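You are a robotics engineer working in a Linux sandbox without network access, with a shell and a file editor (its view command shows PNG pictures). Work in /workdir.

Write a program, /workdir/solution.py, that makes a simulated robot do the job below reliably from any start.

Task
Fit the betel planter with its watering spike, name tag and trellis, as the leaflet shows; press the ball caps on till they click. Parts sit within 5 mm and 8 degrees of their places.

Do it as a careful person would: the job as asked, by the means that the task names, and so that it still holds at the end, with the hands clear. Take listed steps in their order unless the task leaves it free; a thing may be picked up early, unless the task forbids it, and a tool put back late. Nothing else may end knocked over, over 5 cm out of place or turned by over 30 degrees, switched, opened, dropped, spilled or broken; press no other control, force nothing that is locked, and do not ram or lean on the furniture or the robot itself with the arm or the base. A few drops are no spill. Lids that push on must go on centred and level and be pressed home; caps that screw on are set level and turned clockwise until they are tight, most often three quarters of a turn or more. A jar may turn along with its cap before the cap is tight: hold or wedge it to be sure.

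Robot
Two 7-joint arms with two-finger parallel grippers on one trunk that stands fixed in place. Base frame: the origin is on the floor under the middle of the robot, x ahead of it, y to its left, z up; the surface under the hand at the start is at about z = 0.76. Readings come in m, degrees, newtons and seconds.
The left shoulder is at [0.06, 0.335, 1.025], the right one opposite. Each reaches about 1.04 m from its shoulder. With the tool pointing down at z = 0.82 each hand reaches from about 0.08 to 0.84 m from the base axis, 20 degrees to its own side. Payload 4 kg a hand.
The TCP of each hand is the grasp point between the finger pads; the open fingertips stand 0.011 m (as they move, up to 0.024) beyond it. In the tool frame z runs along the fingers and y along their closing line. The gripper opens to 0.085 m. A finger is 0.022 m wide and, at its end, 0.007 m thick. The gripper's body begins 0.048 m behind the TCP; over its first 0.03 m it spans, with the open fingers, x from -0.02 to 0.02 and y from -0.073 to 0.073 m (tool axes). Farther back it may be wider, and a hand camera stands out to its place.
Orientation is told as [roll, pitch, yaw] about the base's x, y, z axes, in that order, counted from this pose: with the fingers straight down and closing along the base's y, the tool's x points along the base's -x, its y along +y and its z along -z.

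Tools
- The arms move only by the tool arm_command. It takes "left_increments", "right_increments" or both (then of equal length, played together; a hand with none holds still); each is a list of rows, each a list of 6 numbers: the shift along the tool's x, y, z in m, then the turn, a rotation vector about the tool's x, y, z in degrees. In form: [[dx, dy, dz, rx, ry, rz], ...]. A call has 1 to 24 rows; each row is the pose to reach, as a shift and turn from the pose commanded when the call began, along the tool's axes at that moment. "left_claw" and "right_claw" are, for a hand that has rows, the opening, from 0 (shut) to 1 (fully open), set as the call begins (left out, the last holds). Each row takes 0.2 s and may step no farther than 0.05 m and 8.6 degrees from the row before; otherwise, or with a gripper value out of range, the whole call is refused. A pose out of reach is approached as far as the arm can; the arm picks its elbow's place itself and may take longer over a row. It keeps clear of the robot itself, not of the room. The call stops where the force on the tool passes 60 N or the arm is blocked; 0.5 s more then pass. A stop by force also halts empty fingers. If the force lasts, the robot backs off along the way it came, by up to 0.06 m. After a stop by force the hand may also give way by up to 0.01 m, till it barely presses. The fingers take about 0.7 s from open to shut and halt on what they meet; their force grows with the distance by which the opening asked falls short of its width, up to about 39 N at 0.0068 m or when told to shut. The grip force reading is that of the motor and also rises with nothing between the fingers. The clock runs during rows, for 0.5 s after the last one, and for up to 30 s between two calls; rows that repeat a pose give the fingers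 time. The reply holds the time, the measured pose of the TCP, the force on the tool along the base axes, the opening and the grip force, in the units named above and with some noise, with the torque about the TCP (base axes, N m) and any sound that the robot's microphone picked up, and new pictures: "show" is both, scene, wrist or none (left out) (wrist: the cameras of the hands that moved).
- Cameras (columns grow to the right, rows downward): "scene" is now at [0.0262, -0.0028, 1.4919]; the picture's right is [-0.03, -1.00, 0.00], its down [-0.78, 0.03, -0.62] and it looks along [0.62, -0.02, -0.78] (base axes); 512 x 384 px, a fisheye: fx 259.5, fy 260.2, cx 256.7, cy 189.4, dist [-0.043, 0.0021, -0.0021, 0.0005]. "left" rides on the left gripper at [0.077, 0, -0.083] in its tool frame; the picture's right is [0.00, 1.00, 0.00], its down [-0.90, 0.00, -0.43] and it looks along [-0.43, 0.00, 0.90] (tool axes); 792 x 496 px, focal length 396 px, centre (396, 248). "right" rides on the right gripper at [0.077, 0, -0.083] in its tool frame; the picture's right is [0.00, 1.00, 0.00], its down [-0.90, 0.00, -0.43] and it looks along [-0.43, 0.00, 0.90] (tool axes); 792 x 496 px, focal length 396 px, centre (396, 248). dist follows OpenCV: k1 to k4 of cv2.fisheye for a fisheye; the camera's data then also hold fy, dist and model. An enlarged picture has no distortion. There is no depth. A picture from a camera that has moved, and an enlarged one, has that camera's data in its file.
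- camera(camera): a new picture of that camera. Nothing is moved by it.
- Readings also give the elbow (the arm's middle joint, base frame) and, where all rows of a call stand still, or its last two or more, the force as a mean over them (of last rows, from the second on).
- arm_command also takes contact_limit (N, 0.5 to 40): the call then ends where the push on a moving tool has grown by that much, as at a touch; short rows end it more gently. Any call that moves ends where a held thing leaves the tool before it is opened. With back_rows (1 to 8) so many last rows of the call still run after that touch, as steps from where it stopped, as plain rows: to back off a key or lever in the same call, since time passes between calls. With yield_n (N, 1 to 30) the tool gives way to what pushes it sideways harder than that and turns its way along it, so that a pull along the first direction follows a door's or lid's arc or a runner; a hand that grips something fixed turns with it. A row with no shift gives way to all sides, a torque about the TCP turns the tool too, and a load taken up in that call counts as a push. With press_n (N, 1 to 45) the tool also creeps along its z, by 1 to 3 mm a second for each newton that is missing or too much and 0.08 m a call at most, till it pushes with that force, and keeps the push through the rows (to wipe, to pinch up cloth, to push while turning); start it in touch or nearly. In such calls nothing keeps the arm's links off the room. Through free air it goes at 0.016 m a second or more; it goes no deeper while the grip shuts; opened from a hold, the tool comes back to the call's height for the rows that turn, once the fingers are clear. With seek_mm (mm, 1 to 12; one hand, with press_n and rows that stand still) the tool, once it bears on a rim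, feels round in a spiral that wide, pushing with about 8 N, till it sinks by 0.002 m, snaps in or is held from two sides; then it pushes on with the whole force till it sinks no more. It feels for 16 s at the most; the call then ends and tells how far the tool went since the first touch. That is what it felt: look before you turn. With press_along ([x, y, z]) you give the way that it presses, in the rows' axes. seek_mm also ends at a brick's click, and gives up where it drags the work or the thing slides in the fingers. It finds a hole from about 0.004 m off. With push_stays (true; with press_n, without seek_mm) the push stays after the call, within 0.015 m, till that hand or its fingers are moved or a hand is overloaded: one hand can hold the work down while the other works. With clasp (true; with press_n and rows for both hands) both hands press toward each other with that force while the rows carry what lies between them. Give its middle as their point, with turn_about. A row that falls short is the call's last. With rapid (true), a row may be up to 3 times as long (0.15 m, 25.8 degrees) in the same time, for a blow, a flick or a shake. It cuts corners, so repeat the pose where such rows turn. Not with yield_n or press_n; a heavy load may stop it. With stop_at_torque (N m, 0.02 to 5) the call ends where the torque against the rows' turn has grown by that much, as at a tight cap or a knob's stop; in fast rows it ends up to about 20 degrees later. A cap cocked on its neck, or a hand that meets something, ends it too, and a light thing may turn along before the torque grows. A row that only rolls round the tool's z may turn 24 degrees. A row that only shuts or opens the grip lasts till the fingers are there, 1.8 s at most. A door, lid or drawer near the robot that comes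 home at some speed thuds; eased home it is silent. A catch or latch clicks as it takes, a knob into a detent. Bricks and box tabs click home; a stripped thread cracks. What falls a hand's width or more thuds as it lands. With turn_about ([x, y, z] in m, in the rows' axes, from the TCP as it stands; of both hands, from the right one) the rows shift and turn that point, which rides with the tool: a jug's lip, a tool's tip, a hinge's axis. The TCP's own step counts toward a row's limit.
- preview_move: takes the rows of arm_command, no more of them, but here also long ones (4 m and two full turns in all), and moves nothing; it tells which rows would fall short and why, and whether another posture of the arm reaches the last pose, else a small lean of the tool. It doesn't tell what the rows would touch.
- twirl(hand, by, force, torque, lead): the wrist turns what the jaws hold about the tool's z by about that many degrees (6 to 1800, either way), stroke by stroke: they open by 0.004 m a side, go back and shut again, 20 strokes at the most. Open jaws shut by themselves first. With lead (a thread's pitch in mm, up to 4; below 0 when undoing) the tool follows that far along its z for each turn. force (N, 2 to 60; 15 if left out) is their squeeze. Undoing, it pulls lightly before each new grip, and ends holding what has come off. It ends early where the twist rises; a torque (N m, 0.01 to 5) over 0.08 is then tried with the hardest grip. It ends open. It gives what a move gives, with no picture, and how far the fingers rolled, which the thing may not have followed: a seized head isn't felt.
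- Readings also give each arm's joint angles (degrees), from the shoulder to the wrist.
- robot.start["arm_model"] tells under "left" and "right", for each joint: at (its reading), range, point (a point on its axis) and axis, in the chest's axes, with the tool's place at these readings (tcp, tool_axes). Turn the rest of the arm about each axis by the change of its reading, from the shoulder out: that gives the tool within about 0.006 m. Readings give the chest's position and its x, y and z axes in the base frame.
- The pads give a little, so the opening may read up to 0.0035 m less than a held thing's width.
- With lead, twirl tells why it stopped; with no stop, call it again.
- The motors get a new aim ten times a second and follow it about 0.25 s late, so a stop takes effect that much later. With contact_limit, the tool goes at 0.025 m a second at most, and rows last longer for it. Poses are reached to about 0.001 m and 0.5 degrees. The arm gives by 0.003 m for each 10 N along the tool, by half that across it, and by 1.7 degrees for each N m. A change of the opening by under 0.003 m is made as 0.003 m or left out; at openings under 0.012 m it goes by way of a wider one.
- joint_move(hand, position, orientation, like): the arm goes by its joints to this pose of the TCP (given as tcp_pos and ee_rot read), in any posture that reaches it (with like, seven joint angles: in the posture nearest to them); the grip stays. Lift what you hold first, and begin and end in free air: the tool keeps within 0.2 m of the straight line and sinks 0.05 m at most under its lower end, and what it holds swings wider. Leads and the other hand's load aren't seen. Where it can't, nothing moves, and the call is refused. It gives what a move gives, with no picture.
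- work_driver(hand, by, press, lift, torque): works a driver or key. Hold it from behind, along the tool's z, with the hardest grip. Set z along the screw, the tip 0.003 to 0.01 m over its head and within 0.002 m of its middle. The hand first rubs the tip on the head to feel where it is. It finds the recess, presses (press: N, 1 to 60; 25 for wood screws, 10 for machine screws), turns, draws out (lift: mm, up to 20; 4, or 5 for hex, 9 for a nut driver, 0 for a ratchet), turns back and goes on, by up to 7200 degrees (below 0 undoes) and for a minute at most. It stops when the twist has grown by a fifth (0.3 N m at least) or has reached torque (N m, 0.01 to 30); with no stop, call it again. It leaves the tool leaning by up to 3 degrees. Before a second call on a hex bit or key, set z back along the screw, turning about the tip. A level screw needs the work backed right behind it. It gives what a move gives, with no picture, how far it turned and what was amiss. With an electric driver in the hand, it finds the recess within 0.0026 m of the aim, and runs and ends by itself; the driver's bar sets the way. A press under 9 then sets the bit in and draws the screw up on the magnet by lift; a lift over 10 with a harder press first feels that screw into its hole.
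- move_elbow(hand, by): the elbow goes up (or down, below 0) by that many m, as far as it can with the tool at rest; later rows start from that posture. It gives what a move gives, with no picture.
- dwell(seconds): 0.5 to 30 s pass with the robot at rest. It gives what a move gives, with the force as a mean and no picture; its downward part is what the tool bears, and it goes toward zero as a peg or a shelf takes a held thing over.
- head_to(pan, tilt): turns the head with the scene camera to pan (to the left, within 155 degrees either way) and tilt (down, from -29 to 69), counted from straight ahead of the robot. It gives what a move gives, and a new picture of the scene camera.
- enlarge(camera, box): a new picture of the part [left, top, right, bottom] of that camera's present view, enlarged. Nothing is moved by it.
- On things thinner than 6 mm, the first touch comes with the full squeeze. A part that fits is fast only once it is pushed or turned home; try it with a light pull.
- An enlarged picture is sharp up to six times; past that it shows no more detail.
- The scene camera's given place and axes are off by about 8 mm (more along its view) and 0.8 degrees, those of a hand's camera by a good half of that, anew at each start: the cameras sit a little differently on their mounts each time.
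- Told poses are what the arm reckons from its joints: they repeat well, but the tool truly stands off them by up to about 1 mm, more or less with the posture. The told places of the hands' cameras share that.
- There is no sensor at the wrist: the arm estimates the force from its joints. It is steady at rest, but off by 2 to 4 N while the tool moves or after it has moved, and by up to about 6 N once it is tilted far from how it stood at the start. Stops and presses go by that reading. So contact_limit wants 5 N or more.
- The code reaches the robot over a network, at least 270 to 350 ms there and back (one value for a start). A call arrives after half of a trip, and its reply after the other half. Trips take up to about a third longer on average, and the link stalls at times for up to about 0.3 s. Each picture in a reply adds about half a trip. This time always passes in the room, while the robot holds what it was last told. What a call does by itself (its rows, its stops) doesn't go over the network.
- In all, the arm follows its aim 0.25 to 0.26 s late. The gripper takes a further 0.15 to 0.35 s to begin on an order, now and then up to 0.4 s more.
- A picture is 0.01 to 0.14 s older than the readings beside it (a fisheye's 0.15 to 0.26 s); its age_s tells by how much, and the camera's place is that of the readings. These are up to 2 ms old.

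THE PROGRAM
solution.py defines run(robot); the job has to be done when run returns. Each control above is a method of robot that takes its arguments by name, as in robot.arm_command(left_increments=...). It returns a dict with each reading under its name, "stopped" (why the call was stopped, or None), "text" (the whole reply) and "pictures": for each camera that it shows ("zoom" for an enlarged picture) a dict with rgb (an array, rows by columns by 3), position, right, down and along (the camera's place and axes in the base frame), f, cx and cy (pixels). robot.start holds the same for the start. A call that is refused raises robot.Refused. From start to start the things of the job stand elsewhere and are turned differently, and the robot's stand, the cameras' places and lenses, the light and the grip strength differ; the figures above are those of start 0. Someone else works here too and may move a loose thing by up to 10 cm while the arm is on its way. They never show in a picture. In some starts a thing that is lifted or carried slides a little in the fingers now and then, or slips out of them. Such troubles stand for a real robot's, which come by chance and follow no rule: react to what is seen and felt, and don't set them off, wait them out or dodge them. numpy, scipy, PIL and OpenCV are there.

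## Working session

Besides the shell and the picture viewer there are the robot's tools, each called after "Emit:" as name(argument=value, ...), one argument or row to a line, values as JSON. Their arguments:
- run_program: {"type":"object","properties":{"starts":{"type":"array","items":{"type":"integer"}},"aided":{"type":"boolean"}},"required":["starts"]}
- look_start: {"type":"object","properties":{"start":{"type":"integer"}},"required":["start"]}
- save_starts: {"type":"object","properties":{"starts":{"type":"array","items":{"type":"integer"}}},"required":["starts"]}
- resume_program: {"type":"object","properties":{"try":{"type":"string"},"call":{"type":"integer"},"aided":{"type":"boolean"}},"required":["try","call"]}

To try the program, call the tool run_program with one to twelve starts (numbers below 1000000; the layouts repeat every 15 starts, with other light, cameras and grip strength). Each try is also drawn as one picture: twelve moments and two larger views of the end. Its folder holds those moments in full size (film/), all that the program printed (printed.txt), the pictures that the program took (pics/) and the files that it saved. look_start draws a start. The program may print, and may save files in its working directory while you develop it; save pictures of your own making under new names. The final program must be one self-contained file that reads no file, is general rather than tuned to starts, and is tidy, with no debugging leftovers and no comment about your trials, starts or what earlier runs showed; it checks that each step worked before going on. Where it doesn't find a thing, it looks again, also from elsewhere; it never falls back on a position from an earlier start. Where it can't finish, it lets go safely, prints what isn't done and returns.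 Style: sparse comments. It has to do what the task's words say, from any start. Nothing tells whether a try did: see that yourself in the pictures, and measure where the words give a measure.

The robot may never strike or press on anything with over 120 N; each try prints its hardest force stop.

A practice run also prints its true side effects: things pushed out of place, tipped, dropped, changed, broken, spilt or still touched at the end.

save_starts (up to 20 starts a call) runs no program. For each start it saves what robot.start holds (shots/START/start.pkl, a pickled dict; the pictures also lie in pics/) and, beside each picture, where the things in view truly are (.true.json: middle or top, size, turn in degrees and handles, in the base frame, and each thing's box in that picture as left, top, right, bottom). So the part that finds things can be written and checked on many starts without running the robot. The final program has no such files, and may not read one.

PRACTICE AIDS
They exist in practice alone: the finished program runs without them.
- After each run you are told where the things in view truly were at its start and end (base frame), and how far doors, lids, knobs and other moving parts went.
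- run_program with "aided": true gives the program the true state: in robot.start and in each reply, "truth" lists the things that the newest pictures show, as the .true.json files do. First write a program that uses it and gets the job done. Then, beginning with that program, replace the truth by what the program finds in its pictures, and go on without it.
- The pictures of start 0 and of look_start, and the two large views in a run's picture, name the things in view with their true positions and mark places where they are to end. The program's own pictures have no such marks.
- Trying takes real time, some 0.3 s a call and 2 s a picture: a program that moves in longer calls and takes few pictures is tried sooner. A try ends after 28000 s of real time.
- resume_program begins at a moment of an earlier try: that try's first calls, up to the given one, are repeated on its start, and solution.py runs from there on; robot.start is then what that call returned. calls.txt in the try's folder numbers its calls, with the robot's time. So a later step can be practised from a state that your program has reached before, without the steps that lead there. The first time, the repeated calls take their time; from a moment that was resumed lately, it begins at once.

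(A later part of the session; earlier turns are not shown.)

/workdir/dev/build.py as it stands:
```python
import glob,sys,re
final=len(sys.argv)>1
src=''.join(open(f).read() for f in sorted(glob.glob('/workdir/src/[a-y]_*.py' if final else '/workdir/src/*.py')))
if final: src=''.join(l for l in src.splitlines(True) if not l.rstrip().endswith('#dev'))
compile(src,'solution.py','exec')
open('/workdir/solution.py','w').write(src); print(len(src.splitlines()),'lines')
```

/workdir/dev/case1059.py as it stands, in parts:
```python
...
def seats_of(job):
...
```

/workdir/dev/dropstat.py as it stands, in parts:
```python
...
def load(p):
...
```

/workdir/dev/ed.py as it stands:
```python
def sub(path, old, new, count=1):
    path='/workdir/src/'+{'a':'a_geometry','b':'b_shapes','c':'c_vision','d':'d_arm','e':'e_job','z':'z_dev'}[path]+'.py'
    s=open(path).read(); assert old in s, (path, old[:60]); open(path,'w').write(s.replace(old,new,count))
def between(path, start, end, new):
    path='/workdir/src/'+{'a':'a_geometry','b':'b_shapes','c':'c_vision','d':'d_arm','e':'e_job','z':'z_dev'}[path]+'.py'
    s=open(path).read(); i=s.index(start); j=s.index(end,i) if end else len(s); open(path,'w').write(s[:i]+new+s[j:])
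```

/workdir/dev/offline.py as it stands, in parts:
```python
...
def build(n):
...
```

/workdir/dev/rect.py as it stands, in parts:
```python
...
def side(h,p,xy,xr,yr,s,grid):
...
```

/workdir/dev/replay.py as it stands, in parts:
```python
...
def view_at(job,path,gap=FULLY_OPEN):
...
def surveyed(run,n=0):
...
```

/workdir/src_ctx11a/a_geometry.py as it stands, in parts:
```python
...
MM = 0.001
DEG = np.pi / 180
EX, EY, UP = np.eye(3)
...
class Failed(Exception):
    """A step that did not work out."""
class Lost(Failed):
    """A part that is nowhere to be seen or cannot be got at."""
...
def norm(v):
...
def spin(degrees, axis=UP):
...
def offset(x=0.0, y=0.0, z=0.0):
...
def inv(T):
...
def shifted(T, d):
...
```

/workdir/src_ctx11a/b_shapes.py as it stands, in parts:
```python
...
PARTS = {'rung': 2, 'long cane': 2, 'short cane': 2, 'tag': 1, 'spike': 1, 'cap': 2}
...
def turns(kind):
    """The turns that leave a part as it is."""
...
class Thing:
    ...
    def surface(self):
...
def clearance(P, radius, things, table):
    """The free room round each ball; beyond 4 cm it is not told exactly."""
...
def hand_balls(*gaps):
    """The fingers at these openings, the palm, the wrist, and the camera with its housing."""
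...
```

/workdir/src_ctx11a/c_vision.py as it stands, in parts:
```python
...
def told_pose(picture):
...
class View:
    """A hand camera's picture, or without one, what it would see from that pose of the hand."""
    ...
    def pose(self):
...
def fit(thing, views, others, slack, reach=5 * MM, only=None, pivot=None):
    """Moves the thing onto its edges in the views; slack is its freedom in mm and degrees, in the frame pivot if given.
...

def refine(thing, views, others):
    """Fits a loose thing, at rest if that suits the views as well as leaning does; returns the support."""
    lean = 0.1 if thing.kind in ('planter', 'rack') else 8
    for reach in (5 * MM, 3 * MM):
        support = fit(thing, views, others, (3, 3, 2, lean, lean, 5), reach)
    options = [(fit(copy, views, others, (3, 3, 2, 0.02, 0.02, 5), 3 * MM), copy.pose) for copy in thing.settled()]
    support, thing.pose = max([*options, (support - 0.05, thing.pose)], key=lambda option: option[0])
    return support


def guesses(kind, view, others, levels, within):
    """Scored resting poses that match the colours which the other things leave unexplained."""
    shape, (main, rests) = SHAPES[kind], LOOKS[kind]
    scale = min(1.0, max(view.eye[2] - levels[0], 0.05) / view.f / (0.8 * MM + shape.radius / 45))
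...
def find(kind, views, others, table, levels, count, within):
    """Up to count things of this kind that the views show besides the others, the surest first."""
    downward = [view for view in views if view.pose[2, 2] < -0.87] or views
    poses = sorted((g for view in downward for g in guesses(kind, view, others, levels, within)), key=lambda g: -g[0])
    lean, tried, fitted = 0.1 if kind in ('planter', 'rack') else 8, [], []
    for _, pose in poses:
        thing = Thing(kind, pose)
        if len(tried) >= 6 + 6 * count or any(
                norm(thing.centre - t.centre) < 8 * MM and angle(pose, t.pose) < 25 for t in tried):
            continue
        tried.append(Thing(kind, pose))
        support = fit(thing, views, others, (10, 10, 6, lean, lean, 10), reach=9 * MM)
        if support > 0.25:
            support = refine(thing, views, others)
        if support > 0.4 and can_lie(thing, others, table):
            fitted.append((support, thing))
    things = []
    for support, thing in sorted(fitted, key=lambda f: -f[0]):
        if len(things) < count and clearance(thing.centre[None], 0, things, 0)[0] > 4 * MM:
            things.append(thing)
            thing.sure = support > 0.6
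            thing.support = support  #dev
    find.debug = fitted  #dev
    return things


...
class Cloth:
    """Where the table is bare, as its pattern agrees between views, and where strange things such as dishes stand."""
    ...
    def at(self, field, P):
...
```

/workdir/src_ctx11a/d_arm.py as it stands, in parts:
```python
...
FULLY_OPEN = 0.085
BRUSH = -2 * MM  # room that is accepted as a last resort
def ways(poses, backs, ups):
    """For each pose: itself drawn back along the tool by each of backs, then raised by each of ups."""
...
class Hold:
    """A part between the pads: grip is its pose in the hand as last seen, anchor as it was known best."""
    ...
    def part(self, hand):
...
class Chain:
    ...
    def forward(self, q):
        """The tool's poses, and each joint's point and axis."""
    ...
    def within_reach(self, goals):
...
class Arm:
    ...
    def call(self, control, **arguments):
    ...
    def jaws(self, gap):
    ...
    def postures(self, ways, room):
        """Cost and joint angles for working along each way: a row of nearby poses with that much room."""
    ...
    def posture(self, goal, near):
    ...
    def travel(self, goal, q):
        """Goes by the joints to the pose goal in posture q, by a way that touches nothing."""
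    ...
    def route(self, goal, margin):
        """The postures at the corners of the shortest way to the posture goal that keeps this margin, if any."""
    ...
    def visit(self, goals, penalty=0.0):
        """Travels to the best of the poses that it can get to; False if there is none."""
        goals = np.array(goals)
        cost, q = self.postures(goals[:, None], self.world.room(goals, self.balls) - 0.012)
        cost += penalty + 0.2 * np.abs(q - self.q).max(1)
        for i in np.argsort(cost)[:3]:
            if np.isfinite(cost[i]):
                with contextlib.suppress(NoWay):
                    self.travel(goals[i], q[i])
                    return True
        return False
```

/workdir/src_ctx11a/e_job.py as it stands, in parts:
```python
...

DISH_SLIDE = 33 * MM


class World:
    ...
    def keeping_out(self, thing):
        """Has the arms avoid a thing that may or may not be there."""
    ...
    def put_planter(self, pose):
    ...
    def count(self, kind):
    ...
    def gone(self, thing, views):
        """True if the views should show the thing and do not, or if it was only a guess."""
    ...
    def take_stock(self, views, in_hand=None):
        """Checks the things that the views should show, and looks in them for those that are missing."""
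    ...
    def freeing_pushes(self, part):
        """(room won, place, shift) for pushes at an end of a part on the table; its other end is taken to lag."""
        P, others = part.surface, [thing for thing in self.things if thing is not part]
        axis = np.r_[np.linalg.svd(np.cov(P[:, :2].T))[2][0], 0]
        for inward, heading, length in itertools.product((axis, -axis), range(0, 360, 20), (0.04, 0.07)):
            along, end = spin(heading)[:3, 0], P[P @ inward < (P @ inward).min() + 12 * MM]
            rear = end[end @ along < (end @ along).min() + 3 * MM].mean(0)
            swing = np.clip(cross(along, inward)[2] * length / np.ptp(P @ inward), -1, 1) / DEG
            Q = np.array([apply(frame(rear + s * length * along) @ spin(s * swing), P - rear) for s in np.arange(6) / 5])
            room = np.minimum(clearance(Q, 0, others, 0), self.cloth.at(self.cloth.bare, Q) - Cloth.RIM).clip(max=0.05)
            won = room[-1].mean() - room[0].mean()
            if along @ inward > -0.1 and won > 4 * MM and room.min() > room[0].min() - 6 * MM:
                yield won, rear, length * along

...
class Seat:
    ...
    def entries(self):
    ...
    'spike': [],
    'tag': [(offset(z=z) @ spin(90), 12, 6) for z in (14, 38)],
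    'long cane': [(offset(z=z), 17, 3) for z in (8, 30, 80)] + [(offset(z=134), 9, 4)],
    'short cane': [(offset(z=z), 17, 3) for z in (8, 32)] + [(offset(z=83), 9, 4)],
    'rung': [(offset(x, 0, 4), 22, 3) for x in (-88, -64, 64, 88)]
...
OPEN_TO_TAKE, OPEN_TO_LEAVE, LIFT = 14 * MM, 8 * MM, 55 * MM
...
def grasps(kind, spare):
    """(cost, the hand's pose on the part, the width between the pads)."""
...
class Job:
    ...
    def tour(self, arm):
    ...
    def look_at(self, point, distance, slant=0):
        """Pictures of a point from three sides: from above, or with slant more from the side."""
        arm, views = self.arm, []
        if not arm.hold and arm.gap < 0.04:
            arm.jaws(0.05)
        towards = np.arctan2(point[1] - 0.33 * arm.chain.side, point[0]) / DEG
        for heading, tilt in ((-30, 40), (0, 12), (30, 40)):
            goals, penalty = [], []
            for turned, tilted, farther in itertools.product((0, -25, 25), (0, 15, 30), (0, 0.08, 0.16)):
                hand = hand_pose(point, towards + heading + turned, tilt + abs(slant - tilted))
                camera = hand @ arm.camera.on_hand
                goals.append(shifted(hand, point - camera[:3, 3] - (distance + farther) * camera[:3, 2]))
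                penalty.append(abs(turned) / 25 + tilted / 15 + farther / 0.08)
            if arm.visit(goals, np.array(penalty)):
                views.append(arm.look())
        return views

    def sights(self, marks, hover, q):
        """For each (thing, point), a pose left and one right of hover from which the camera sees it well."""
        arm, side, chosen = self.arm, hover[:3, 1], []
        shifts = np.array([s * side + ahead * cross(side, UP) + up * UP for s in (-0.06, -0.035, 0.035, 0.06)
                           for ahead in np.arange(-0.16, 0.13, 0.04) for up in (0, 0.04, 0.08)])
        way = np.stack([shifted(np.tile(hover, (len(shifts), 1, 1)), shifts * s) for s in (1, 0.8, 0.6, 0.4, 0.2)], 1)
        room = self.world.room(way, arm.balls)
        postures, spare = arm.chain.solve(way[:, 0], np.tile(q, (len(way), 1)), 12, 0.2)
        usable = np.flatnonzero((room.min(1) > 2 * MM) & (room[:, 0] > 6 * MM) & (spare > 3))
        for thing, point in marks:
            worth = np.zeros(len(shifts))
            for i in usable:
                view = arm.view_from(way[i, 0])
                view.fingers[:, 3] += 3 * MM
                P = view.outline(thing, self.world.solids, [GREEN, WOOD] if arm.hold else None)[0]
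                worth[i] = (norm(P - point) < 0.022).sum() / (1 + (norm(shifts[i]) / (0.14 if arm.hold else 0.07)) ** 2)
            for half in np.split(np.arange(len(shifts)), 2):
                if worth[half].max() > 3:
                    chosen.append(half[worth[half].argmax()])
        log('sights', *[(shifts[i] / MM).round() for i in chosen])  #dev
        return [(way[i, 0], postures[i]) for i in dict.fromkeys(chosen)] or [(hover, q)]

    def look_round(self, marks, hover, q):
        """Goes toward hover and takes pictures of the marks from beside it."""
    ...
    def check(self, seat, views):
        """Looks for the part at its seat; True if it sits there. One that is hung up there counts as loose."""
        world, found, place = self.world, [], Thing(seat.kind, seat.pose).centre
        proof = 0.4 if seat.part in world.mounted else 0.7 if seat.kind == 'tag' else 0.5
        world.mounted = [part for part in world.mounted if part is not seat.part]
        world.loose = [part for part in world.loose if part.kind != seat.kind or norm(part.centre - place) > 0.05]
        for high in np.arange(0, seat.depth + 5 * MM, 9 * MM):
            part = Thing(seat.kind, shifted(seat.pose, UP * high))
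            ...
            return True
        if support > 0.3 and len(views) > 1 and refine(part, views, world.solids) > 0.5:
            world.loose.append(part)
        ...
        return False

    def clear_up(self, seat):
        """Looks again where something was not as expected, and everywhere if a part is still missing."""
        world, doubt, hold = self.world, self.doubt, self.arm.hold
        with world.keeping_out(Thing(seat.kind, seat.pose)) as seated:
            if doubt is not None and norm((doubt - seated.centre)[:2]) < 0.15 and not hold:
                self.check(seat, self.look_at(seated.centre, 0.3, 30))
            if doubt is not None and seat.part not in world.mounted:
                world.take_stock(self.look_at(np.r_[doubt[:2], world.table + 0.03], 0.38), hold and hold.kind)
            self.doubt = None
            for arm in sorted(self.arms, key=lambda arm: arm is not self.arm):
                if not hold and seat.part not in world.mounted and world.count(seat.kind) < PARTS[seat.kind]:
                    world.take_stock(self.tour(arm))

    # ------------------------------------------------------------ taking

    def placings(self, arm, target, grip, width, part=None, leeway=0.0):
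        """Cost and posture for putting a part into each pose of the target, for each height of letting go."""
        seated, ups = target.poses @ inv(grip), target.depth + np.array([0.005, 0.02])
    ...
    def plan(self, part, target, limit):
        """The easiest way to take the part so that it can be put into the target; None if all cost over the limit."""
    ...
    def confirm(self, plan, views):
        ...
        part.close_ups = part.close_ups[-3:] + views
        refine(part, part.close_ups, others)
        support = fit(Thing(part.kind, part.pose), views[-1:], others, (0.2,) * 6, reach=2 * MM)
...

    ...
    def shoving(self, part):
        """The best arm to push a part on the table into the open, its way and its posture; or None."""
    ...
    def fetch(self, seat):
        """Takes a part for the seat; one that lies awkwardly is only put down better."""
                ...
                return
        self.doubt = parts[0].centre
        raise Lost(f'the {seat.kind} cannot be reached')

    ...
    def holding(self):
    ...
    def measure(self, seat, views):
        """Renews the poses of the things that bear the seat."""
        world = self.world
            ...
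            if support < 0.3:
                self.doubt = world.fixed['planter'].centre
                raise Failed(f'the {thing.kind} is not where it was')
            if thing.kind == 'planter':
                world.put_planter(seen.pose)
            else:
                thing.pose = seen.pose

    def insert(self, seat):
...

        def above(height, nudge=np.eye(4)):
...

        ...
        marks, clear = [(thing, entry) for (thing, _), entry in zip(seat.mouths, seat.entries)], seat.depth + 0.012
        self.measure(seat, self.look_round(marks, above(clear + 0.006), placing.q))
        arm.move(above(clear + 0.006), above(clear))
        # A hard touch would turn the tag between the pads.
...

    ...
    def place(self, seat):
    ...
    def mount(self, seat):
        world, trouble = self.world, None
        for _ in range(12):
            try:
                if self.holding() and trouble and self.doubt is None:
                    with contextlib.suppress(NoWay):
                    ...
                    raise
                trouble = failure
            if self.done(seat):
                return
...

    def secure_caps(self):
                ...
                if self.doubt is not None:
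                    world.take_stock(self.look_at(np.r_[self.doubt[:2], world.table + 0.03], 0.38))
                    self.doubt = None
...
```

```bash
cd /workdir && python - <<'E'
exec(open('dev/ed.py').read())
sub('c','''def refine(thing, views, others):
    """Fits a loose thing, at rest if that suits the views as well as leaning does; returns the support."""''','''def ground_under(thing, others, table):
    """The height of the soil, board or table that lies under all of the thing."""
    P, tops = thing.surface * (1, 1, 0), table + MM * np.array([75, 8])
    return next((z for z in tops if clearance(P + (z - 2 * MM) * UP, 0, others, 0).max() < 0), table)


def refine(thing, views, others, table):
    """Fits a loose thing, at rest if that suits the views as well as leaning does; returns the support."""''')
sub('c','''key=lambda option: option[0])
    return support
''','''key=lambda option: option[0])
    sunk = ground_under(thing, others, table) - thing.surface[:, 2].min()
    if thing.kind in PARTS and MM < sunk < 8 * MM:
        thing.pose = shifted(thing.pose, (sunk - MM / 2) * UP)
        fit(thing, views, others, (3, 3, 0.01, 0.02, 0.02, 5), 4 * MM)
    return support
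''')
sub('c','support = refine(thing, views, others)','support = refine(thing, views, others, table)')
sub('e','refine(part, views, world.solids) > 0.5','refine(part, views, world.solids, world.table) > 0.5')
sub('e','refine(part, part.close_ups, others)','refine(part, part.close_ups, others, self.world.table)')
sub('e','''        """Pictures of a point from three sides: from above, or with slant more from the side."""''','''        """Pictures of a point from three sides, past what is held: from above, or with slant more from the side."""''')
sub('e','''        for heading, tilt in ((-30, 40), (0, 12), (30, 40)):
            goals, penalty = [], []''','''        for heading, tilt, aside in ((-30, 40, -0.35), (0, 12, 0.35), (30, 40, 0.35)):
            goals, penalty = [], []''')
sub('e','''                goals.append(shifted(hand, point - camera[:3, 3] - (distance + farther) * camera[:3, 2]))''','''                sight = camera[:3, :3] @ (aside if arm.hold else 0, 0, 1)
                goals.append(shifted(hand, point - camera[:3, 3] - (distance + farther) * sight))''')
between('e','    def clear_up(self, seat):','    # ------------------------------------------------------------ taking','''    def clear_up(self, seat):
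        """Looks again where something was not as expected, and everywhere if a part is still missing."""
        world, doubt, self.doubt = self.world, self.doubt, None
        if self.arm.hold:
            if doubt is not None:
                world.take_stock(self.look_down_at(doubt), self.arm.hold.kind)
            return
        with world.keeping_out(Thing(seat.kind, seat.pose)) as seated:
            if doubt is not None and norm((doubt - seated.centre)[:2]) < 0.15:
                self.check(seat, self.look_at(seated.centre, 0.3, 30))
            if doubt is not None and seat.part not in world.mounted:
                world.take_stock(self.look_down_at(doubt))
            for arm in sorted(self.arms, key=lambda arm: arm is not self.arm):
                if seat.part not in world.mounted and world.count(seat.kind) < PARTS[seat.kind]:
                    world.take_stock(self.tour(arm))

''')
sub('e','''    def sights(self, marks, hover, q):''','''    def look_down_at(self, point):
        return self.look_at(np.r_[point[:2], self.world.table + 0.03], 0.38)

    def sights(self, marks, hover, q):''')
sub('e','world.take_stock(self.look_at(np.r_[self.doubt[:2], world.table + 0.03], 0.38))','world.take_stock(self.look_down_at(self.doubt))')
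sub('e','''        """Renews the poses of the things that bear the seat."""''','''        """Renews the poses of the things that bear the seat; False if the views do not show them there."""''')
sub('e','''                self.doubt = world.fixed['planter'].centre
                raise Failed(f'the {thing.kind} is not where it was')
            if thing.kind == 'planter':
                world.put_planter(seen.pose)
            else:
                thing.pose = seen.pose
''','''                return False
            if thing.kind == 'planter':
                world.put_planter(seen.pose)
            else:
                thing.pose = seen.pose
        return True
''')
sub('e','''        self.measure(seat, self.look_round(marks, above(clear + 0.006), placing.q))
''','''        if not self.measure(seat, self.look_round(marks, above(clear + 0.006), placing.q)):
            # In some grips the camera faces away from the place.
            if not self.measure(seat, self.look_at(seat.entries.mean(0), 0.25)):
                self.doubt = seat.pose[:3, 3]
                raise Failed(f'the place for the {seat.kind} is not where it was')
            arm.travel(above(clear + 0.006), arm.posture(above(clear + 0.006), placing.q))
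''')
sub('e','''        self.doubt = parts[0].centre
        raise Lost(f'the {seat.kind} cannot be reached')''','''        world.loose.remove(parts[0])
        self.doubt = parts[0].centre
        raise Lost(f'the {seat.kind} cannot be reached')''')
sub('e','''        world, trouble = self.world, None
        for _ in range(12):
            try:
                if self.holding() and trouble and self.doubt is None:''','''        world, trouble, again = self.world, None, False
        for _ in range(12):
            try:
                if self.holding() and trouble and (again or self.doubt is None):''')
sub('e','''                trouble = failure
''','''                trouble, again = failure, bool(trouble)
''')
E
grep -n "refine(" dev/*.py | head; time python dev/case1052.py & time python dev/case1059.py | head -8; wait
```

```text
dev/final_a.py:477:def refine(thing, views, others):
dev/final_a.py:553:            support = refine(thing, views, others)
dev/final_a.py:1245:        if support > 0.3 and len(views) > 1 and refine(part, views, world.solids) > 0.5:
dev/final_a.py:1309:        refine(part, part.close_ups, others)
[741.69 -54.8  762.4 ] [ 0.44 -0.9  -0.  ] 760.5972579370658 761.0974025020571
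[('planter', np.float64(22.0), array([0.71, 0.05, 0.76])), ('rack', np.float64(22.0), array([ 0.63, -0.24,  0.76])), ('leaflet', np.float64(59.0), array([ 0.84, -0.04,  0.76]))]
1.4 11.857142857142858 0.012 inf [-0.22  0.45 -0.87] planter 4.5
1.4 11.571428571428571 0.012 inf [-0.22  0.45 -0.87] planter 4.5
1.4 11.857142857142858 0.012 inf [-0.22  0.45 -0.87] tag 7.2
1.4 11.571428571428571 0.012 inf [-0.22  0.45 -0.87] tag 7.2
1.4 10.857142857142858 0.046 inf [-0.22  0.45 -0.87] tag 8.0
1.4 10.571428571428571 0.046 inf [-0.22  0.45 -0.87] tag 8.0
1052 grip [19.86 -0.84 99.15] [ 0.12 -0.99 -0.  ]
 with keep-out 0
 without 3
 mouth 0.25 0 [(20, 98), (21, 67), (20, 101)]
 mouth 0.25 30 [(25, 119), (20, 98), (24, 101)]
 mouth 0.3 0 [(20, 96), (21, 66), (17, 71)]
1054 grip [-19.42   0.18 103.67] [ 0. -1. -0.]
 with keep-out 0
 without 3
 mouth 0.25 0 [(21, 108), (20, 86), (18, 80)]
 mouth 0.25 30 [(22, 97), (21, 89), (18, 80)]
 mouth 0.3 0 [(19, 79), (20, 74), (19, 93)]
real	0m29.095s
user	0m27.332s
sys	0m1.392s

real	1m15.893s
user	1m14.378s
sys	0m2.603s
```

```bash
cd /workdir && cat > /tmp/p3.py <<'E'
exec(open('/workdir/dev/case1059.py').read().split("\nif __name__=='__main__':\n    run")[0])
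run='/workdir/runs/058_start1059'
job=surveyed(run); w=job.world; S=seats_of(job)
w.loose=[p for p in w.loose if p.kind not in('tag','spike')]; w.mounted.append(S[0].part)
w.take_stock([view_at(job,run+f'/pics/{n}_right.png',0.05) for n in(119,123,125)])
tag=[p for p in w.loose if p.kind=='tag'][0]
poses=tag.pose@turns('tag'); res=[]
for cost,hand,width in grasps('tag',True):
    way=ways(poses@hand,(0,0.015,0.035,0.06,0.1),(0.025,LIFT))
    room=np.minimum(w.room(way[:,0],hand_balls(width),tag),w.room(way,hand_balls(width+OPEN_TO_TAKE)).min(1))
    for i in range(2):
        if room[i]>BRUSH:
            c=[a.postures(way[i:i+1],room[i:i+1])[0][0] for a in job.arms]; B=hand_balls(width+OPEN_TO_TAKE)
            print(round(room[i]*1000,1),round(cost,1),width,np.round(c,1),way[i,0,:3,2],way[i,0,:3,0],[bool(a.chain.within_reach(way[i]).all()) for a in job.arms])
t0=time.time(); b=job.shoving(tag); print('shove',b and (b[0].name,(b[1][:,:3,3]*1000).round()),time.time()-t0)
job.take=lambda plan:(print('TAKE',plan.arm.name,job.cost,plan.width,(plan.pose@plan.hand)[:3,2]),sys.exit())
job.shove=lambda p:print('shove tried')
job.fetch(S[1])
E
time python /tmp/p3.py
```

```text
-1.7 11.7 0.046 [inf inf] [-0.  0. -1.] [-0.44  0.9   0.  ] [False, False]
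-1.7 11.7 0.046 [inf inf] [-0.  0. -1.] [-0.44  0.9   0.  ] [False, False]
-0.4 11.7 0.046 [inf inf] [-0.  0. -1.] [-0.44  0.9   0.  ] [False, False]
-1.6 10.4 0.046 [inf inf] [-0.08  0.16 -0.98] [-0.44  0.88  0.17] [False, False]
-0.6 11.4 0.046 [inf inf] [-0.08  0.16 -0.98] [-0.44  0.88  0.17] [False, False]
1.1 11.4 0.046 [inf inf] [-0.08  0.16 -0.98] [-0.44  0.88  0.17] [False, False]
-1.9 10.1 0.046 [inf inf] [-0.15  0.31 -0.94] [-0.42  0.84  0.34] [False, False]
1.3 11.1 0.046 [inf inf] [-0.15  0.31 -0.94] [-0.42  0.84  0.34] [False, False]
1.4 10.9 0.046 [inf inf] [-0.22  0.45 -0.87] [-0.38  0.78  0.5 ] [False, False]
1.4 10.6 0.046 [inf inf] [-0.29  0.58 -0.77] [-0.34  0.69  0.64] [False, False]
1.3 10.3 0.046 [inf inf] [-0.34  0.69 -0.64] [-0.29  0.58  0.77] [False, False]
1.0 10.0 0.046 [inf inf] [-0.38  0.78 -0.5 ] [-0.22  0.45  0.87] [False, False]
1.4 10.3 0.046 [inf inf] [-0.29  0.58 -0.77] [ 0.34 -0.69 -0.64] [False, False]
1.4 10.6 0.046 [inf inf] [-0.22  0.45 -0.87] [ 0.38 -0.78 -0.5 ] [False, False]
-1.9 9.9 0.046 [inf inf] [-0.15  0.31 -0.94] [ 0.42 -0.84 -0.34] [False, False]
1.3 10.9 0.046 [inf inf] [-0.15  0.31 -0.94] [ 0.42 -0.84 -0.34] [False, False]
-1.6 10.1 0.046 [inf inf] [-0.08  0.16 -0.98] [ 0.44 -0.88 -0.17] [False, False]
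-0.6 11.1 0.046 [inf inf] [-0.08  0.16 -0.98] [ 0.44 -0.88 -0.17] [False, False]
1.1 11.1 0.046 [inf inf] [-0.08  0.16 -0.98] [ 0.44 -0.88 -0.17] [False, False]
-1.7 9.9 0.046 [inf inf] [-0.  0. -1.] [ 0.44 -0.9  -0.  ] [False, False]
-1.2 10.4 0.046 [inf inf] [-0.  0. -1.] [ 0.44 -0.9  -0.  ] [False, False]
-1.2 10.4 0.046 [inf inf] [-0.  0. -1.] [ 0.44 -0.9  -0.  ] [False, False]
0.8 11.4 0.046 [inf inf] [-0.  0. -1.] [ 0.44 -0.9  -0.  ] [False, False]
0.8 11.4 0.046 [inf inf] [-0.  0. -1.] [ 0.44 -0.9  -0.  ] [False, False]
0.8 11.4 0.046 [inf inf] [-0.  0. -1.] [ 0.44 -0.9  -0.  ] [False, False]
-1.6 10.7 0.046 [inf inf] [ 0.08 -0.16 -0.98] [ 0.44 -0.88  0.17] [False, False]
-0.6 11.7 0.046 [inf inf] [ 0.08 -0.16 -0.98] [ 0.44 -0.88  0.17] [False, False]
1.1 11.7 0.046 [inf inf] [ 0.08 -0.16 -0.98] [ 0.44 -0.88  0.17] [False, False]
-1.9 11.1 0.012 [inf inf] [-0.15  0.31 -0.94] [-0.42  0.84  0.34] [False, False]
1.2 12.1 0.012 [inf inf] [-0.15  0.31 -0.94] [-0.42  0.84  0.34] [False, False]
1.4 11.9 0.012 [inf inf] [-0.22  0.45 -0.87] [-0.38  0.78  0.5 ] [False, False]
1.4 11.6 0.012 [inf inf] [-0.29  0.58 -0.77] [-0.34  0.69  0.64] [False, False]
1.3 11.3 0.012 [inf inf] [-0.34  0.69 -0.64] [-0.29  0.58  0.77] [False, False]
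1.0 11.0 0.012 [inf inf] [-0.38  0.78 -0.5 ] [-0.22  0.45  0.87] [False, False]
1.4 11.3 0.012 [inf inf] [-0.29  0.58 -0.77] [ 0.34 -0.69 -0.64] [False, False]
1.4 11.6 0.012 [inf inf] [-0.22  0.45 -0.87] [ 0.38 -0.78 -0.5 ] [False, False]
-1.9 10.9 0.012 [inf inf] [-0.15  0.31 -0.94] [ 0.42 -0.84 -0.34] [False, False]
1.3 11.9 0.012 [inf inf] [-0.15  0.31 -0.94] [ 0.42 -0.84 -0.34] [False, False]
-0.6 12.1 0.012 [inf inf] [-0.08  0.16 -0.98] [ 0.44 -0.88 -0.17] [False, False]
-0.6 12.4 0.012 [inf inf] [-0.08  0.16 -0.98] [-0.44  0.88  0.17] [False, False]
-1.9 11.1 0.012 [inf inf] [-0.15  0.31 -0.94] [-0.42  0.84  0.34] [False, False]
1.3 12.1 0.012 [inf inf] [-0.15  0.31 -0.94] [-0.42  0.84  0.34] [False, False]
1.4 11.9 0.012 [inf inf] [-0.22  0.45 -0.87] [-0.38  0.78  0.5 ] [False, False]
1.4 11.6 0.012 [inf inf] [-0.29  0.58 -0.77] [-0.34  0.69  0.64] [False, False]
1.3 11.3 0.012 [inf inf] [-0.34  0.69 -0.64] [-0.29  0.58  0.77] [False, False]
1.0 11.0 0.012 [inf inf] [-0.38  0.78 -0.5 ] [-0.22  0.45  0.87] [False, False]
1.4 11.3 0.012 [inf inf] [-0.29  0.58 -0.77] [ 0.34 -0.69 -0.64] [False, False]
1.4 11.6 0.012 [inf inf] [-0.22  0.45 -0.87] [ 0.38 -0.78 -0.5 ] [False, False]
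-1.9 10.9 0.012 [inf inf] [-0.15  0.31 -0.94] [ 0.42 -0.84 -0.34] [False, False]
1.3 11.9 0.012 [inf inf] [-0.15  0.31 -0.94] [ 0.42 -0.84 -0.34] [False, False]
-1.6 11.1 0.012 [inf inf] [-0.08  0.16 -0.98] [ 0.44 -0.88 -0.17] [False, False]
-0.6 12.1 0.012 [inf inf] [-0.08  0.16 -0.98] [ 0.44 -0.88 -0.17] [False, False]
1.1 12.1 0.012 [inf inf] [-0.08  0.16 -0.98] [ 0.44 -0.88 -0.17] [False, False]
-1.7 10.9 0.012 [inf inf] [-0.  0. -1.] [ 0.44 -0.9  -0.  ] [False, False]
-1.2 11.4 0.012 [inf inf] [-0.  0. -1.] [ 0.44 -0.9  -0.  ] [False, False]
0.8 12.4 0.012 [inf inf] [-0.  0. -1.] [ 0.44 -0.9  -0.  ] [False, False]
-1.8 12.4 0.012 [inf inf] [-0.  0. -1.] [ 0.44 -0.9  -0.  ] [False, False]
0.8 12.4 0.012 [inf inf] [-0.  0. -1.] [ 0.44 -0.9  -0.  ] [False, False]
-1.6 11.7 0.012 [inf inf] [ 0.08 -0.16 -0.98] [ 0.44 -0.88  0.17] [False, False]
0.9 12.7 0.012 [inf inf] [ 0.08 -0.16 -0.98] [ 0.44 -0.88  0.17] [False, False]
shove ('right', array([[699., -56., 863.],
       [703., -46., 835.],
       [707., -35., 807.],
       [709., -28., 789.],
       [720., -32., 789.],
       [739., -39., 789.],
       [758., -46., 789.],
       [750., -67., 844.]])) 2.310464859008789
shove triedTraceback (most recent call last):
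  File "/tmp/p3.py", line 18, in <module>
    job.fetch(S[1])
    ~~~~~~~~~^^^^^^
  File "src", line 1635, in fetch
Lost: the tag cannot be reached

real	2m39.146s
user	2m41.145s
sys	0m1.540s
```

```bash
cd /workdir && python - <<'E'
exec(open('dev/ed.py').read())
sub('e',"""    'tag': [(offset(z=z) @ spin(90), 12, 6) for z in (14, 38)],
""","""    'tag': [(offset(z=z) @ spin(90), 12, 6) for z in (14, 38)]
           + [(offset(x, 0, 65) @ spin(90, EX), 26, 5) for x in (-18, 18)],
""")
sub('e',"""            room = np.minimum(clearance(Q, 0, others, 0), self.cloth.at(self.cloth.bare, Q) - Cloth.RIM).clip(max=0.05)
""","""            room = np.min([clearance(Q, 0, others, 0), self.cloth.at(self.cloth.bare, Q) - Cloth.RIM,
                           REACH - norm(np.abs(Q[..., :2]) - SHOULDER)], 0).clip(max=0.05)
""")
sub('e',"""DISH_SLIDE = 33 * MM
""","""DISH_SLIDE = 33 * MM
SHOULDER, REACH = (0.06, 0.335), 0.77
""")
sub('e',"point[1] - 0.33 * arm.chain.side, point[0])","point[1] - SHOULDER[1] * arm.chain.side, point[0])")
E
sed -i 's/^poses=tag.pose.*/poses=tag.pose@turns("tag"); print([round(a.chain.span,3) for a in job.arms])/; s/        if room\[i\]>BRUSH:/        if room[i]>BRUSH and any(a.chain.within_reach(way[i]).all() for a in job.arms):/' /tmp/p3.py; time python /tmp/p3.py; sed -n 1,97p src/a_geometry.py | grep -n "def hand_pose" -A8
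```

```text
[np.float64(0.735), np.float64(0.735)]
0.8 14.3 0.026000000000000002 [inf inf] [-0.  0. -1.] [-0.9  -0.44 -0.  ] [False, True]
-0.6 10.3 0.026000000000000002 [13.3 11.3] [ 0.58  0.29 -0.77] [-0.69 -0.34 -0.64] [True, True]
1.4 10.0 0.026000000000000002 [inf 1.6] [ 0.45  0.22 -0.87] [-0.78 -0.38 -0.5 ] [False, True]
-1.9 8.7 0.026000000000000002 [ inf 12.2] [ 0.31  0.15 -0.94] [-0.84 -0.42 -0.34] [False, True]
1.3 9.7 0.026000000000000002 [inf 1.8] [ 0.31  0.15 -0.94] [-0.84 -0.42 -0.34] [False, True]
-1.6 8.4 0.026000000000000002 [ inf 12.8] [ 0.16  0.08 -0.98] [-0.88 -0.44 -0.17] [False, True]
-0.6 9.4 0.026000000000000002 [inf 12.] [ 0.16  0.08 -0.98] [-0.88 -0.44 -0.17] [False, True]
1.1 9.4 0.026000000000000002 [inf  3.] [ 0.16  0.08 -0.98] [-0.88 -0.44 -0.17] [False, True]
1.4 13.1 0.026000000000000002 [inf 1.5] [ 0.45  0.22 -0.87] [-0.78 -0.38 -0.5 ] [True, True]
-1.9 12.4 0.026000000000000002 [ inf 12.2] [ 0.31  0.15 -0.94] [-0.84 -0.42 -0.34] [False, True]
1.3 13.4 0.026000000000000002 [inf 1.9] [ 0.31  0.15 -0.94] [-0.84 -0.42 -0.34] [False, True]
-1.6 12.7 0.026000000000000002 [ inf 12.3] [ 0.16  0.08 -0.98] [-0.88 -0.44 -0.17] [False, True]
-0.6 13.7 0.026000000000000002 [ inf 11.8] [ 0.16  0.08 -0.98] [-0.88 -0.44 -0.17] [False, True]
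1.1 13.7 0.026000000000000002 [inf 2.2] [ 0.16  0.08 -0.98] [-0.88 -0.44 -0.17] [False, True]
1.4 10.0 0.026000000000000002 [inf 1.5] [ 0.45  0.22 -0.87] [-0.78 -0.38 -0.5 ] [True, True]
-1.9 8.7 0.026000000000000002 [ inf 12.2] [ 0.31  0.15 -0.94] [-0.84 -0.42 -0.34] [False, True]
1.3 9.7 0.026000000000000002 [inf 1.9] [ 0.31  0.15 -0.94] [-0.84 -0.42 -0.34] [False, True]
-1.6 8.4 0.026000000000000002 [ inf 12.3] [ 0.16  0.08 -0.98] [-0.88 -0.44 -0.17] [False, True]
-0.6 9.4 0.026000000000000002 [ inf 11.8] [ 0.16  0.08 -0.98] [-0.88 -0.44 -0.17] [False, True]
1.1 9.4 0.026000000000000002 [inf 2.2] [ 0.16  0.08 -0.98] [-0.88 -0.44 -0.17] [False, True]
0.8 9.1 0.026000000000000002 [inf inf] [-0.  0. -1.] [-0.9  -0.44 -0.  ] [False, True]
-0.6 12.9 0.026000000000000002 [13.3 11.3] [ 0.58  0.29 -0.77] [-0.69 -0.34 -0.64] [True, True]
1.4 13.1 0.026000000000000002 [inf 1.6] [ 0.45  0.22 -0.87] [-0.78 -0.38 -0.5 ] [False, True]
-1.9 12.4 0.026000000000000002 [ inf 12.2] [ 0.31  0.15 -0.94] [-0.84 -0.42 -0.34] [False, True]
1.3 13.4 0.026000000000000002 [inf 1.8] [ 0.31  0.15 -0.94] [-0.84 -0.42 -0.34] [False, True]
-1.6 12.7 0.026000000000000002 [ inf 12.8] [ 0.16  0.08 -0.98] [-0.88 -0.44 -0.17] [False, True]
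-0.6 13.7 0.026000000000000002 [inf 12.] [ 0.16  0.08 -0.98] [-0.88 -0.44 -0.17] [False, True]
1.1 13.7 0.026000000000000002 [inf  3.] [ 0.16  0.08 -0.98] [-0.88 -0.44 -0.17] [False, True]
shove None 0.06978201866149902
TAKE right 12.636829495104303 0.026000000000000002 [ 0.45  0.22 -0.87]
93:def hand_pose(p, heading, tilt):
94-    """Fingers down, then swung up by tilt toward heading; above zero tilt the camera is on top."""
95-    return frame(p) @ spin(heading + 180) @ spin(tilt, EY) @ frame(R=FINGERS_DOWN)
96-
97-
real	1m35.829s
user	1m35.888s
sys	0m1.507s
```

```bash
cd /workdir && cat > dev/z_goon.py <<'E'


# practice only: go on from an earlier try
import glob as _glob, json as _json
from PIL import Image as _Image
_RUN, _DONE, _HELD, _UNTIL = '@RUN', @DONE, @HELD, @UNTIL
_mount, _survey = Job.mount, Job.survey


def _old_view(arm, path):
    j = _json.load(open(path[:-3] + 'json'))
    j['rgb'] = np.array(_Image.open(path).convert('RGB'))
    for k in ('position', 'right', 'down', 'along'):
        j[k] = np.array(j[k])
    return View(arm.camera, told_pose(j) @ inv(arm.camera.on_hand), FULLY_OPEN, j)


def _old_survey(self):
    P = sorted(p for p in _glob.glob(f'/workdir/runs/{_RUN}/pics/*.png') if 'scene' not in p and '/000' not in p)[:10]
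    self.tour = lambda arm: [_old_view(arm, p) for p in P if arm.name in p]
    _survey(self)
    del self.tour


def _mount_rest(self, seat):
    w, i = self.world, self.seats.index(seat)
    if i < _DONE:
        w.loose.remove(next(p for p in w.loose if p.kind == seat.kind))
        seat.part.pose = seat.pose
        return w.mounted.append(seat.part)
    if i == _DONE and _HELD:
        arm = self.arm = getattr(self, _HELD)
        w.loose.remove(next(p for p in w.loose if p.kind == seat.kind))
        grips = inv(arm.pose) @ shifted(seat.poses, UP * (seat.depth + 0.018))
        grip = grips[np.abs(grips[:, 1, 1]).argmax()]
        grip[1, 3] = 0
        arm.hold = Hold(seat.kind, grip, 17 * MM)
    _mount(self, seat)
    if i == _UNTIL:
        self.look_at(seat.part.centre, 0.3, 30)
        raise Failed('practice ends')


Job.mount, Job.survey = _mount_rest, _old_survey
_run = run


def run(robot):
    for name in ('left', 'right'):
        robot.start['pictures'][name] = robot.camera(camera=name)['pictures'][name]
    _run(robot)
E
cat > dev/goon.sh <<'E'
#!/bin/bash
# goon.sh RUN DONE HELD UNTIL
cd /workdir; sed "s/@RUN/$1/; s/@DONE/$2/; s/@HELD/$3/; s/@UNTIL/$4/" dev/z_goon.py > src/zz_t.py; python dev/build.py; rm src/zz_t.py
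E
chmod +x dev/goon.sh; dev/goon.sh 058_start1054 3 "'left'" 3
```

```text
2003 lines
```

Emit:
resume_program(
  try="058_start1054",
  call=164,
  aided=false,
)

```text
start 1054: the program ran to its end; ended at 459 s after 40 calls; force stops 0; side effects: none; picture: runs/059_start1054/film.png
truly, at the start (base frame, m): betel planter middle [0.634, 0.058, 0.854], turned -150.0 degrees; long cane middle [0.716, 0.415, 0.839], turned -93.0 degrees; rung middle [0.552, -0.238, 0.782], turned -86.0 degrees; short cane middle [0.626, 0.419, 0.812], turned -93.0 degrees; long cane middle [0.712, 0.33, 0.839], turned -93.0 degrees; rung middle [0.612, -0.234, 0.782], turned -86.0 degrees; short cane middle [0.622, 0.334, 0.812], turned -93.0 degrees; watering spike middle [0.701, -0.358, 0.802], turned 140.0 degrees; name tag middle [0.69, -0.289, 0.807], turned -86.0 degrees; ball cap middle [0.574, 0.387, 0.78], turned 154.0 degrees; ball cap middle [0.579, 0.242, 0.78], turned 86.0 degrees; cane board middle [0.652, 0.333, 0.775], turned -93.0 degrees; rung board middle [0.622, -0.233, 0.782], turned -86.0 degrees
truly, at the end (base frame, m): betel planter middle [0.635, 0.057, 0.854], turned -151.0 degrees; long cane middle [0.57, 0.021, 0.922], turned 16.0 degrees; rung middle [0.552, -0.238, 0.782], turned -87.0 degrees; short cane middle [0.626, 0.419, 0.812], turned -93.0 degrees; long cane middle [0.701, 0.093, 0.921], turned -123.0 degrees; rung middle [0.612, -0.234, 0.782], turned -87.0 degrees; short cane middle [0.622, 0.334, 0.812], turned -93.0 degrees; watering spike middle [0.651, 0.1, 0.839], turned 167.0 degrees; name tag middle [0.588, 0.07, 0.839], turned 29.0 degrees; ball cap middle [0.575, 0.388, 0.78], turned 98.0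 degrees; ball cap middle [0.581, 0.242, 0.78], turned 30.0 degrees
Not finished: practice ends. Not fitted: rung, short cane, short cane, rung, cap, cap.
```

```bash
cd /workdir && cut -c1-150 runs/059_start1054/log.txt | tail -n +12 | grep -v -E "sights" | head -40; dev/goon.sh 058_start1059 1 None 1
```

```text
[  0     0s] place [ 0. -1. -0.] shy -1.0
[  0     0s] travel left 25 1 1 [-0.  1. -2. -0.  3. -1. -2.] [-38.  85. -76.  92. -22.  39. -68.]
[  2   381s] measure planter 0.0 [0. 0. 0.] [0. 0. 0.]
[  2   381s] travel left 25 2 3 [ 13. -64.  15.  25.  18. -23. 102.] [-24.  20. -60. 117.  -7.  17.  37.]
[  6   390s] travel left 25 1 2 [ 33.  15.  33. -50.  23.  52. -41.] [  8.  35. -27.  67.  16.  69.  -5.]
[  9   396s] travel left 25 2 2 [  7. -21.  -7.  49.  48. -28. -90.] [ 16.  14. -33. 116.  64.  41. -94.]
[ 12   403s] measure planter 0.62 [ 1.42 -1.02  0.24] [ 0.01 -0.14 -0.71]
[ 12   403s] travel left 25 2 4 [-54.  71. -45. -25. -85.  -0.  25.] [-37.  85. -76.  91. -22.  40. -68.]
[ 18   415s] in hand 0.55 [-0.   -0.01  0.18] [-0.03 -0.08  0.  ]
[ 18   415s] in hand 0.49 [ 0.91 -0.07 -3.78] [-0.03 -0.49 -0.  ]
[ 18   415s] in hand 0.62 [ 2.77 -0.15  0.91] [-0.1  -1.67  0.  ]
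[ 18   415s] in hand 0.48 [-1.88  0.08 -3.62] [0.08 1.15 0.  ]
[ 18   415s] SLID 1.19 [ 2.77 -0.15  0.91] [-0.1  -1.67  0.  ]
[ 20   419s] INSERT long cane 0 0 high -0.43 [-0.32  0.69] [-2.2, -0.4, 2.7]
[ 23   422s] SEATED long cane 0.78 1.3 2.79
[ 24   424s] travel left 25 1 2 [-25. -28. -17.  42.  75. -49.  76.] [-67.  58. -88. 131.  54.  -2.  12.]
[ 27   430s] travel left 25 1 3 [ 74. -56.  60. -21. -39.  28. -29.] [  7.   3. -27. 110.  10.  26. -13.]
[ 31   438s] travel left 25 1 3 [  47.   24.   -6.   16.   81.   56. -135.] [  55.   27.  -32.  126.   91.   82. -148.]
[ 35   448s] travel left 25 1 3 [-113.  -25.   18.  -30.  -90.   -3.  138.] [-58.   1. -13.  95.   1.  78. -10.]
2003 lines
```

Emit:
resume_program(
  try="058_start1059",
  call=124,
  aided=false,
)

```text
start 1059: the program ran to its end; ended at 735 s after 141 calls; force stops 0; side effects: none; picture: runs/060_start1059/film.png
truly, at the start (base frame, m): betel planter middle [0.706, 0.054, 0.854], turned 0.0 degrees; long cane middle [0.676, 0.382, 0.839], turned -89.0 degrees; rung middle [0.56, -0.26, 0.782], turned -78.0 degrees; short cane middle [0.586, 0.381, 0.812], turned -89.0 degrees; long cane middle [0.677, 0.297, 0.839], turned -89.0 degrees; rung middle [0.618, -0.247, 0.782], turned -78.0 degrees; short cane middle [0.587, 0.296, 0.812], turned -89.0 degrees; watering spike middle [0.689, -0.371, 0.802], turned 7.0 degrees; name tag middle [0.704, -0.29, 0.807], turned -78.0 degrees; ball cap middle [0.755, 0.492, 0.771], turned 120.0 degrees; ball cap middle [0.72, 0.347, 0.78], turned -59.0 degrees; rung board middle [0.628, -0.245, 0.782], turned -78.0 degrees
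truly, at the end (base frame, m): betel planter middle [0.706, 0.054, 0.854], turned 0.0 degrees; long cane middle [0.676, 0.382, 0.839], turned -89.0 degrees; rung middle [0.56, -0.26, 0.782], turned -78.0 degrees; short cane middle [0.586, 0.381, 0.812], turned -89.0 degrees; long cane middle [0.677, 0.297, 0.839], turned -89.0 degrees; rung middle [0.619, -0.247, 0.782], turned -78.0 degrees; short cane middle [0.587, 0.296, 0.812], turned -89.0 degrees; watering spike middle [0.67, 0.025, 0.839], turned 133.0 degrees
Not finished: practice ends. Not fitted: long cane, long cane, rung, short cane, short cane, rung, cap, cap.
```

```bash
cd /workdir && cut -c1-150 runs/060_start1059/log.txt | tail -n +12 | grep -v -E "sights|travel" | head -50; cp final11a_backup.txt solution.py
```

```text
[  0     0s] PLAN tag 5.43 right tilt 20.0 at [-20.   0.  93.] tool [ 0.07 -0.33 -0.94]
[  7   402s] before taking 0.0 [1.63 1.71 0.79] 0.13
[  7   402s] FAILED the tag is not where it was
[ 17   421s] find tag 0.78 [741.6 -54.8 762.1] t90
[ 17   421s] PLAN tag 12.57 right tilt 90.0 at [ 21. -26.  65.] tool [ 0.45  0.22 -0.87]
[ 23   463s] before taking 0.72 [ 1.37 -1.97  1.3 ] 90.0
[ 25   466s] before taking 0.67 [ 1.72 -1.93  1.03] 90.0
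[ 27   471s] gap 26.0 26.0
[ 28   473s] LAY DOWN [ 0.61 -0.47  0.79] [-0.87 -0.5   0.  ]
[ 45   511s] find tag 0.80 [ 640.5 -476.6  762.4] t90
[ 45   511s] PLAN tag 13.25 right tilt -30.0 at [ 0. 20. 82.] tool [ 0.74  0.45 -0.5 ]
[ 51   546s] before taking 0.66 [-1.36 -1.5   0.49] 90.0
[ 53   548s] before taking 0.77 [-1.27 -1.39  0.35] 90.0
[ 55   554s] gap 46.0 46.0
[ 56   556s] place [ 0.49  0.11 -0.87] shy -1.0
[ 63   574s] measure rack 0.89 [ 1.37 -3.08  1.17] [-0.01  0.08  0.06]
[ 66   581s] stopped stopped in row 13 (right hand): the force on the tool change [-0.15  0.44 22.67] [1.8, 0.0, 1.1]
[ 66   581s] INSERT tag 0 0.0 high 29.21 [ 0.42 -0.52] [1.8, 0.0, 1.1]
[ 70   590s] INSERT tag 0 -0.5 high -0.98 [-0.14  0.6 ] [1.1, 0.3, 0.3]
[ 82   614s] find tag 0.71 [ 706.4 -289.7  807.6] t2
[ 82   614s] PLAN tag 5.61 right tilt 20.0 at [-20.   0.  93.] tool [ 0.1  -0.32 -0.94]
[ 88   637s] before taking 0.68 [ 0.9   0.91 -0.02] 1.68
[ 90   640s] before taking 0.81 [ 1.02  1.   -0.02] 1.8
[ 92   645s] gap 4.0 4.0
[ 93   647s] place [ 0.34 -0.   -0.94] shy 26.0
[ 98   655s] measure planter 0.8 [ 0.12  1.45 -0.14] [ 0.07 -0.04  0.04]
[101   662s] stopped stopped in row 12 (right hand): the force on the tool change [ 0.03 -0.19 16.09] [0.4, -0.1, -0.1]
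[101   662s] INSERT tag 0 0.0 high 42.05 [-0.13 -0.23] [0.4, -0.1, -0.1]
[104   666s] stopped stopped in row 9 (right hand): the force on the tool changed [-0.47  0.41 15.99] [0.5, 0.0, 0.8]
[104   666s] INSERT tag 0 -0.5 high 41.95 [-0.63 -0.14] [0.5, 0.0, 0.8]
[107   671s] stopped stopped in row 9 (right hand): the force on the tool changed [ 0.53  0.01 15.79] [2.3, -0.3, 1.1]
[107   671s] INSERT tag 0 0.5 high 41.82 [0.69 0.64] [2.3, -0.3, 1.1]
[110   676s] stopped stopped in row 10 (right hand): the force on the tool change [-0.27 -0.09 15.69] [1.0, 0.7, 1.7]
[110   676s] INSERT tag 1 0.0 high 41.72 [ 0.89 -0.13] [1.0, 0.7, 1.7]
[113   682s] stopped stopped in row 13 (right hand): the force on the tool change [-0.47 -0.09  8.19] [1.4, 2.2, 1.1]
[113   682s] INSERT tag 0 -1.0 high 34.15 [-0.63 -1.14] [1.4, 2.2, 1.1]
[114   685s] stopped stopped in row 8 (right hand): the force on the tool changed [-0.47  0.61  7.29] [-0.4, 0.0, -1.4]
[114   685s] INSERT tag 0 -1.0 high 33.22 [-0.79 -0.44] [-0.4, 0.0, -1.4]
[115   688s] INSERT tag 0 -1.0 high 25.11 [-2.66 -2.05] [1.4, 0.3, -1.2]
[123   697s] SEATED tag 0.87 0.73 1.24
```

```bash
cd /workdir && cp -r src src_ctx11b && cat > dev/z_drop2.py <<'E'


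# practice only: let go of parts somewhere along their real way, to exercise the recovery
_mount, _travel, _armed = Job.mount, Arm.travel, []


def _mount_dropping(self, seat):
    rng = np.random.default_rng(int(abs(self.world.fixed['planter'].pose[0, 3]) * 1e9) + self.seats.index(seat))
    _armed[:] = [rng.uniform(0.03, 1)] * (rng.random() < {'cap': 0.4, 'spike': 0.8, 'tag': 0.8}.get(seat.kind, 0.55))
    log('== SEAT', seat.kind, _armed)
    try:
        _mount(self, seat)
    except Failed as failure:
        log('GAVE UP', seat.kind, failure)
        print('gave up', seat.kind, failure)
        if seat.kind not in ('spike', 'tag') or self.arm.hold:
            raise
        self.doubt = None
        self.world.mounted.append(seat.part)
        self.world.gone = lambda thing, views, gone=self.world.gone, part=seat.part: thing is not part and gone(thing, views)


def _travel_dropping(self, goal, q):
    if not (_armed and self.hold):
        return _travel(self, goal, q)
    share = _armed.pop()
    corners = next((c for c in (self.route(q, m) for m in (0.025, 0.014, 0.006)) if c is not None), None)
    if corners is None:
        return _travel(self, goal, q)
    way = np.vstack([np.linspace(a, b, 2 + int(np.abs(b - a).max() / DEG)) for a, b in zip(corners, corners[1:])])
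    stop = way[int(share * (len(way) - 1))]
    _travel(self, self.chain.forward(stop[None])[0][0], stop)
    log('PRACTICE DROP', self.hold.kind, share, self.hold.part(self.pose).centre)
    self.jaws(self.hold.width + 0.012)
    self.call('dwell', seconds=1.0)
    self.jaws(0)
    raise Failed('practice drop')


Job.mount, Arm.travel = _mount_dropping, _travel_dropping
E
cp dev/z_drop2.py src/zz_t.py && python dev/build.py; rm src/zz_t.py
```

```text
1992 lines
```

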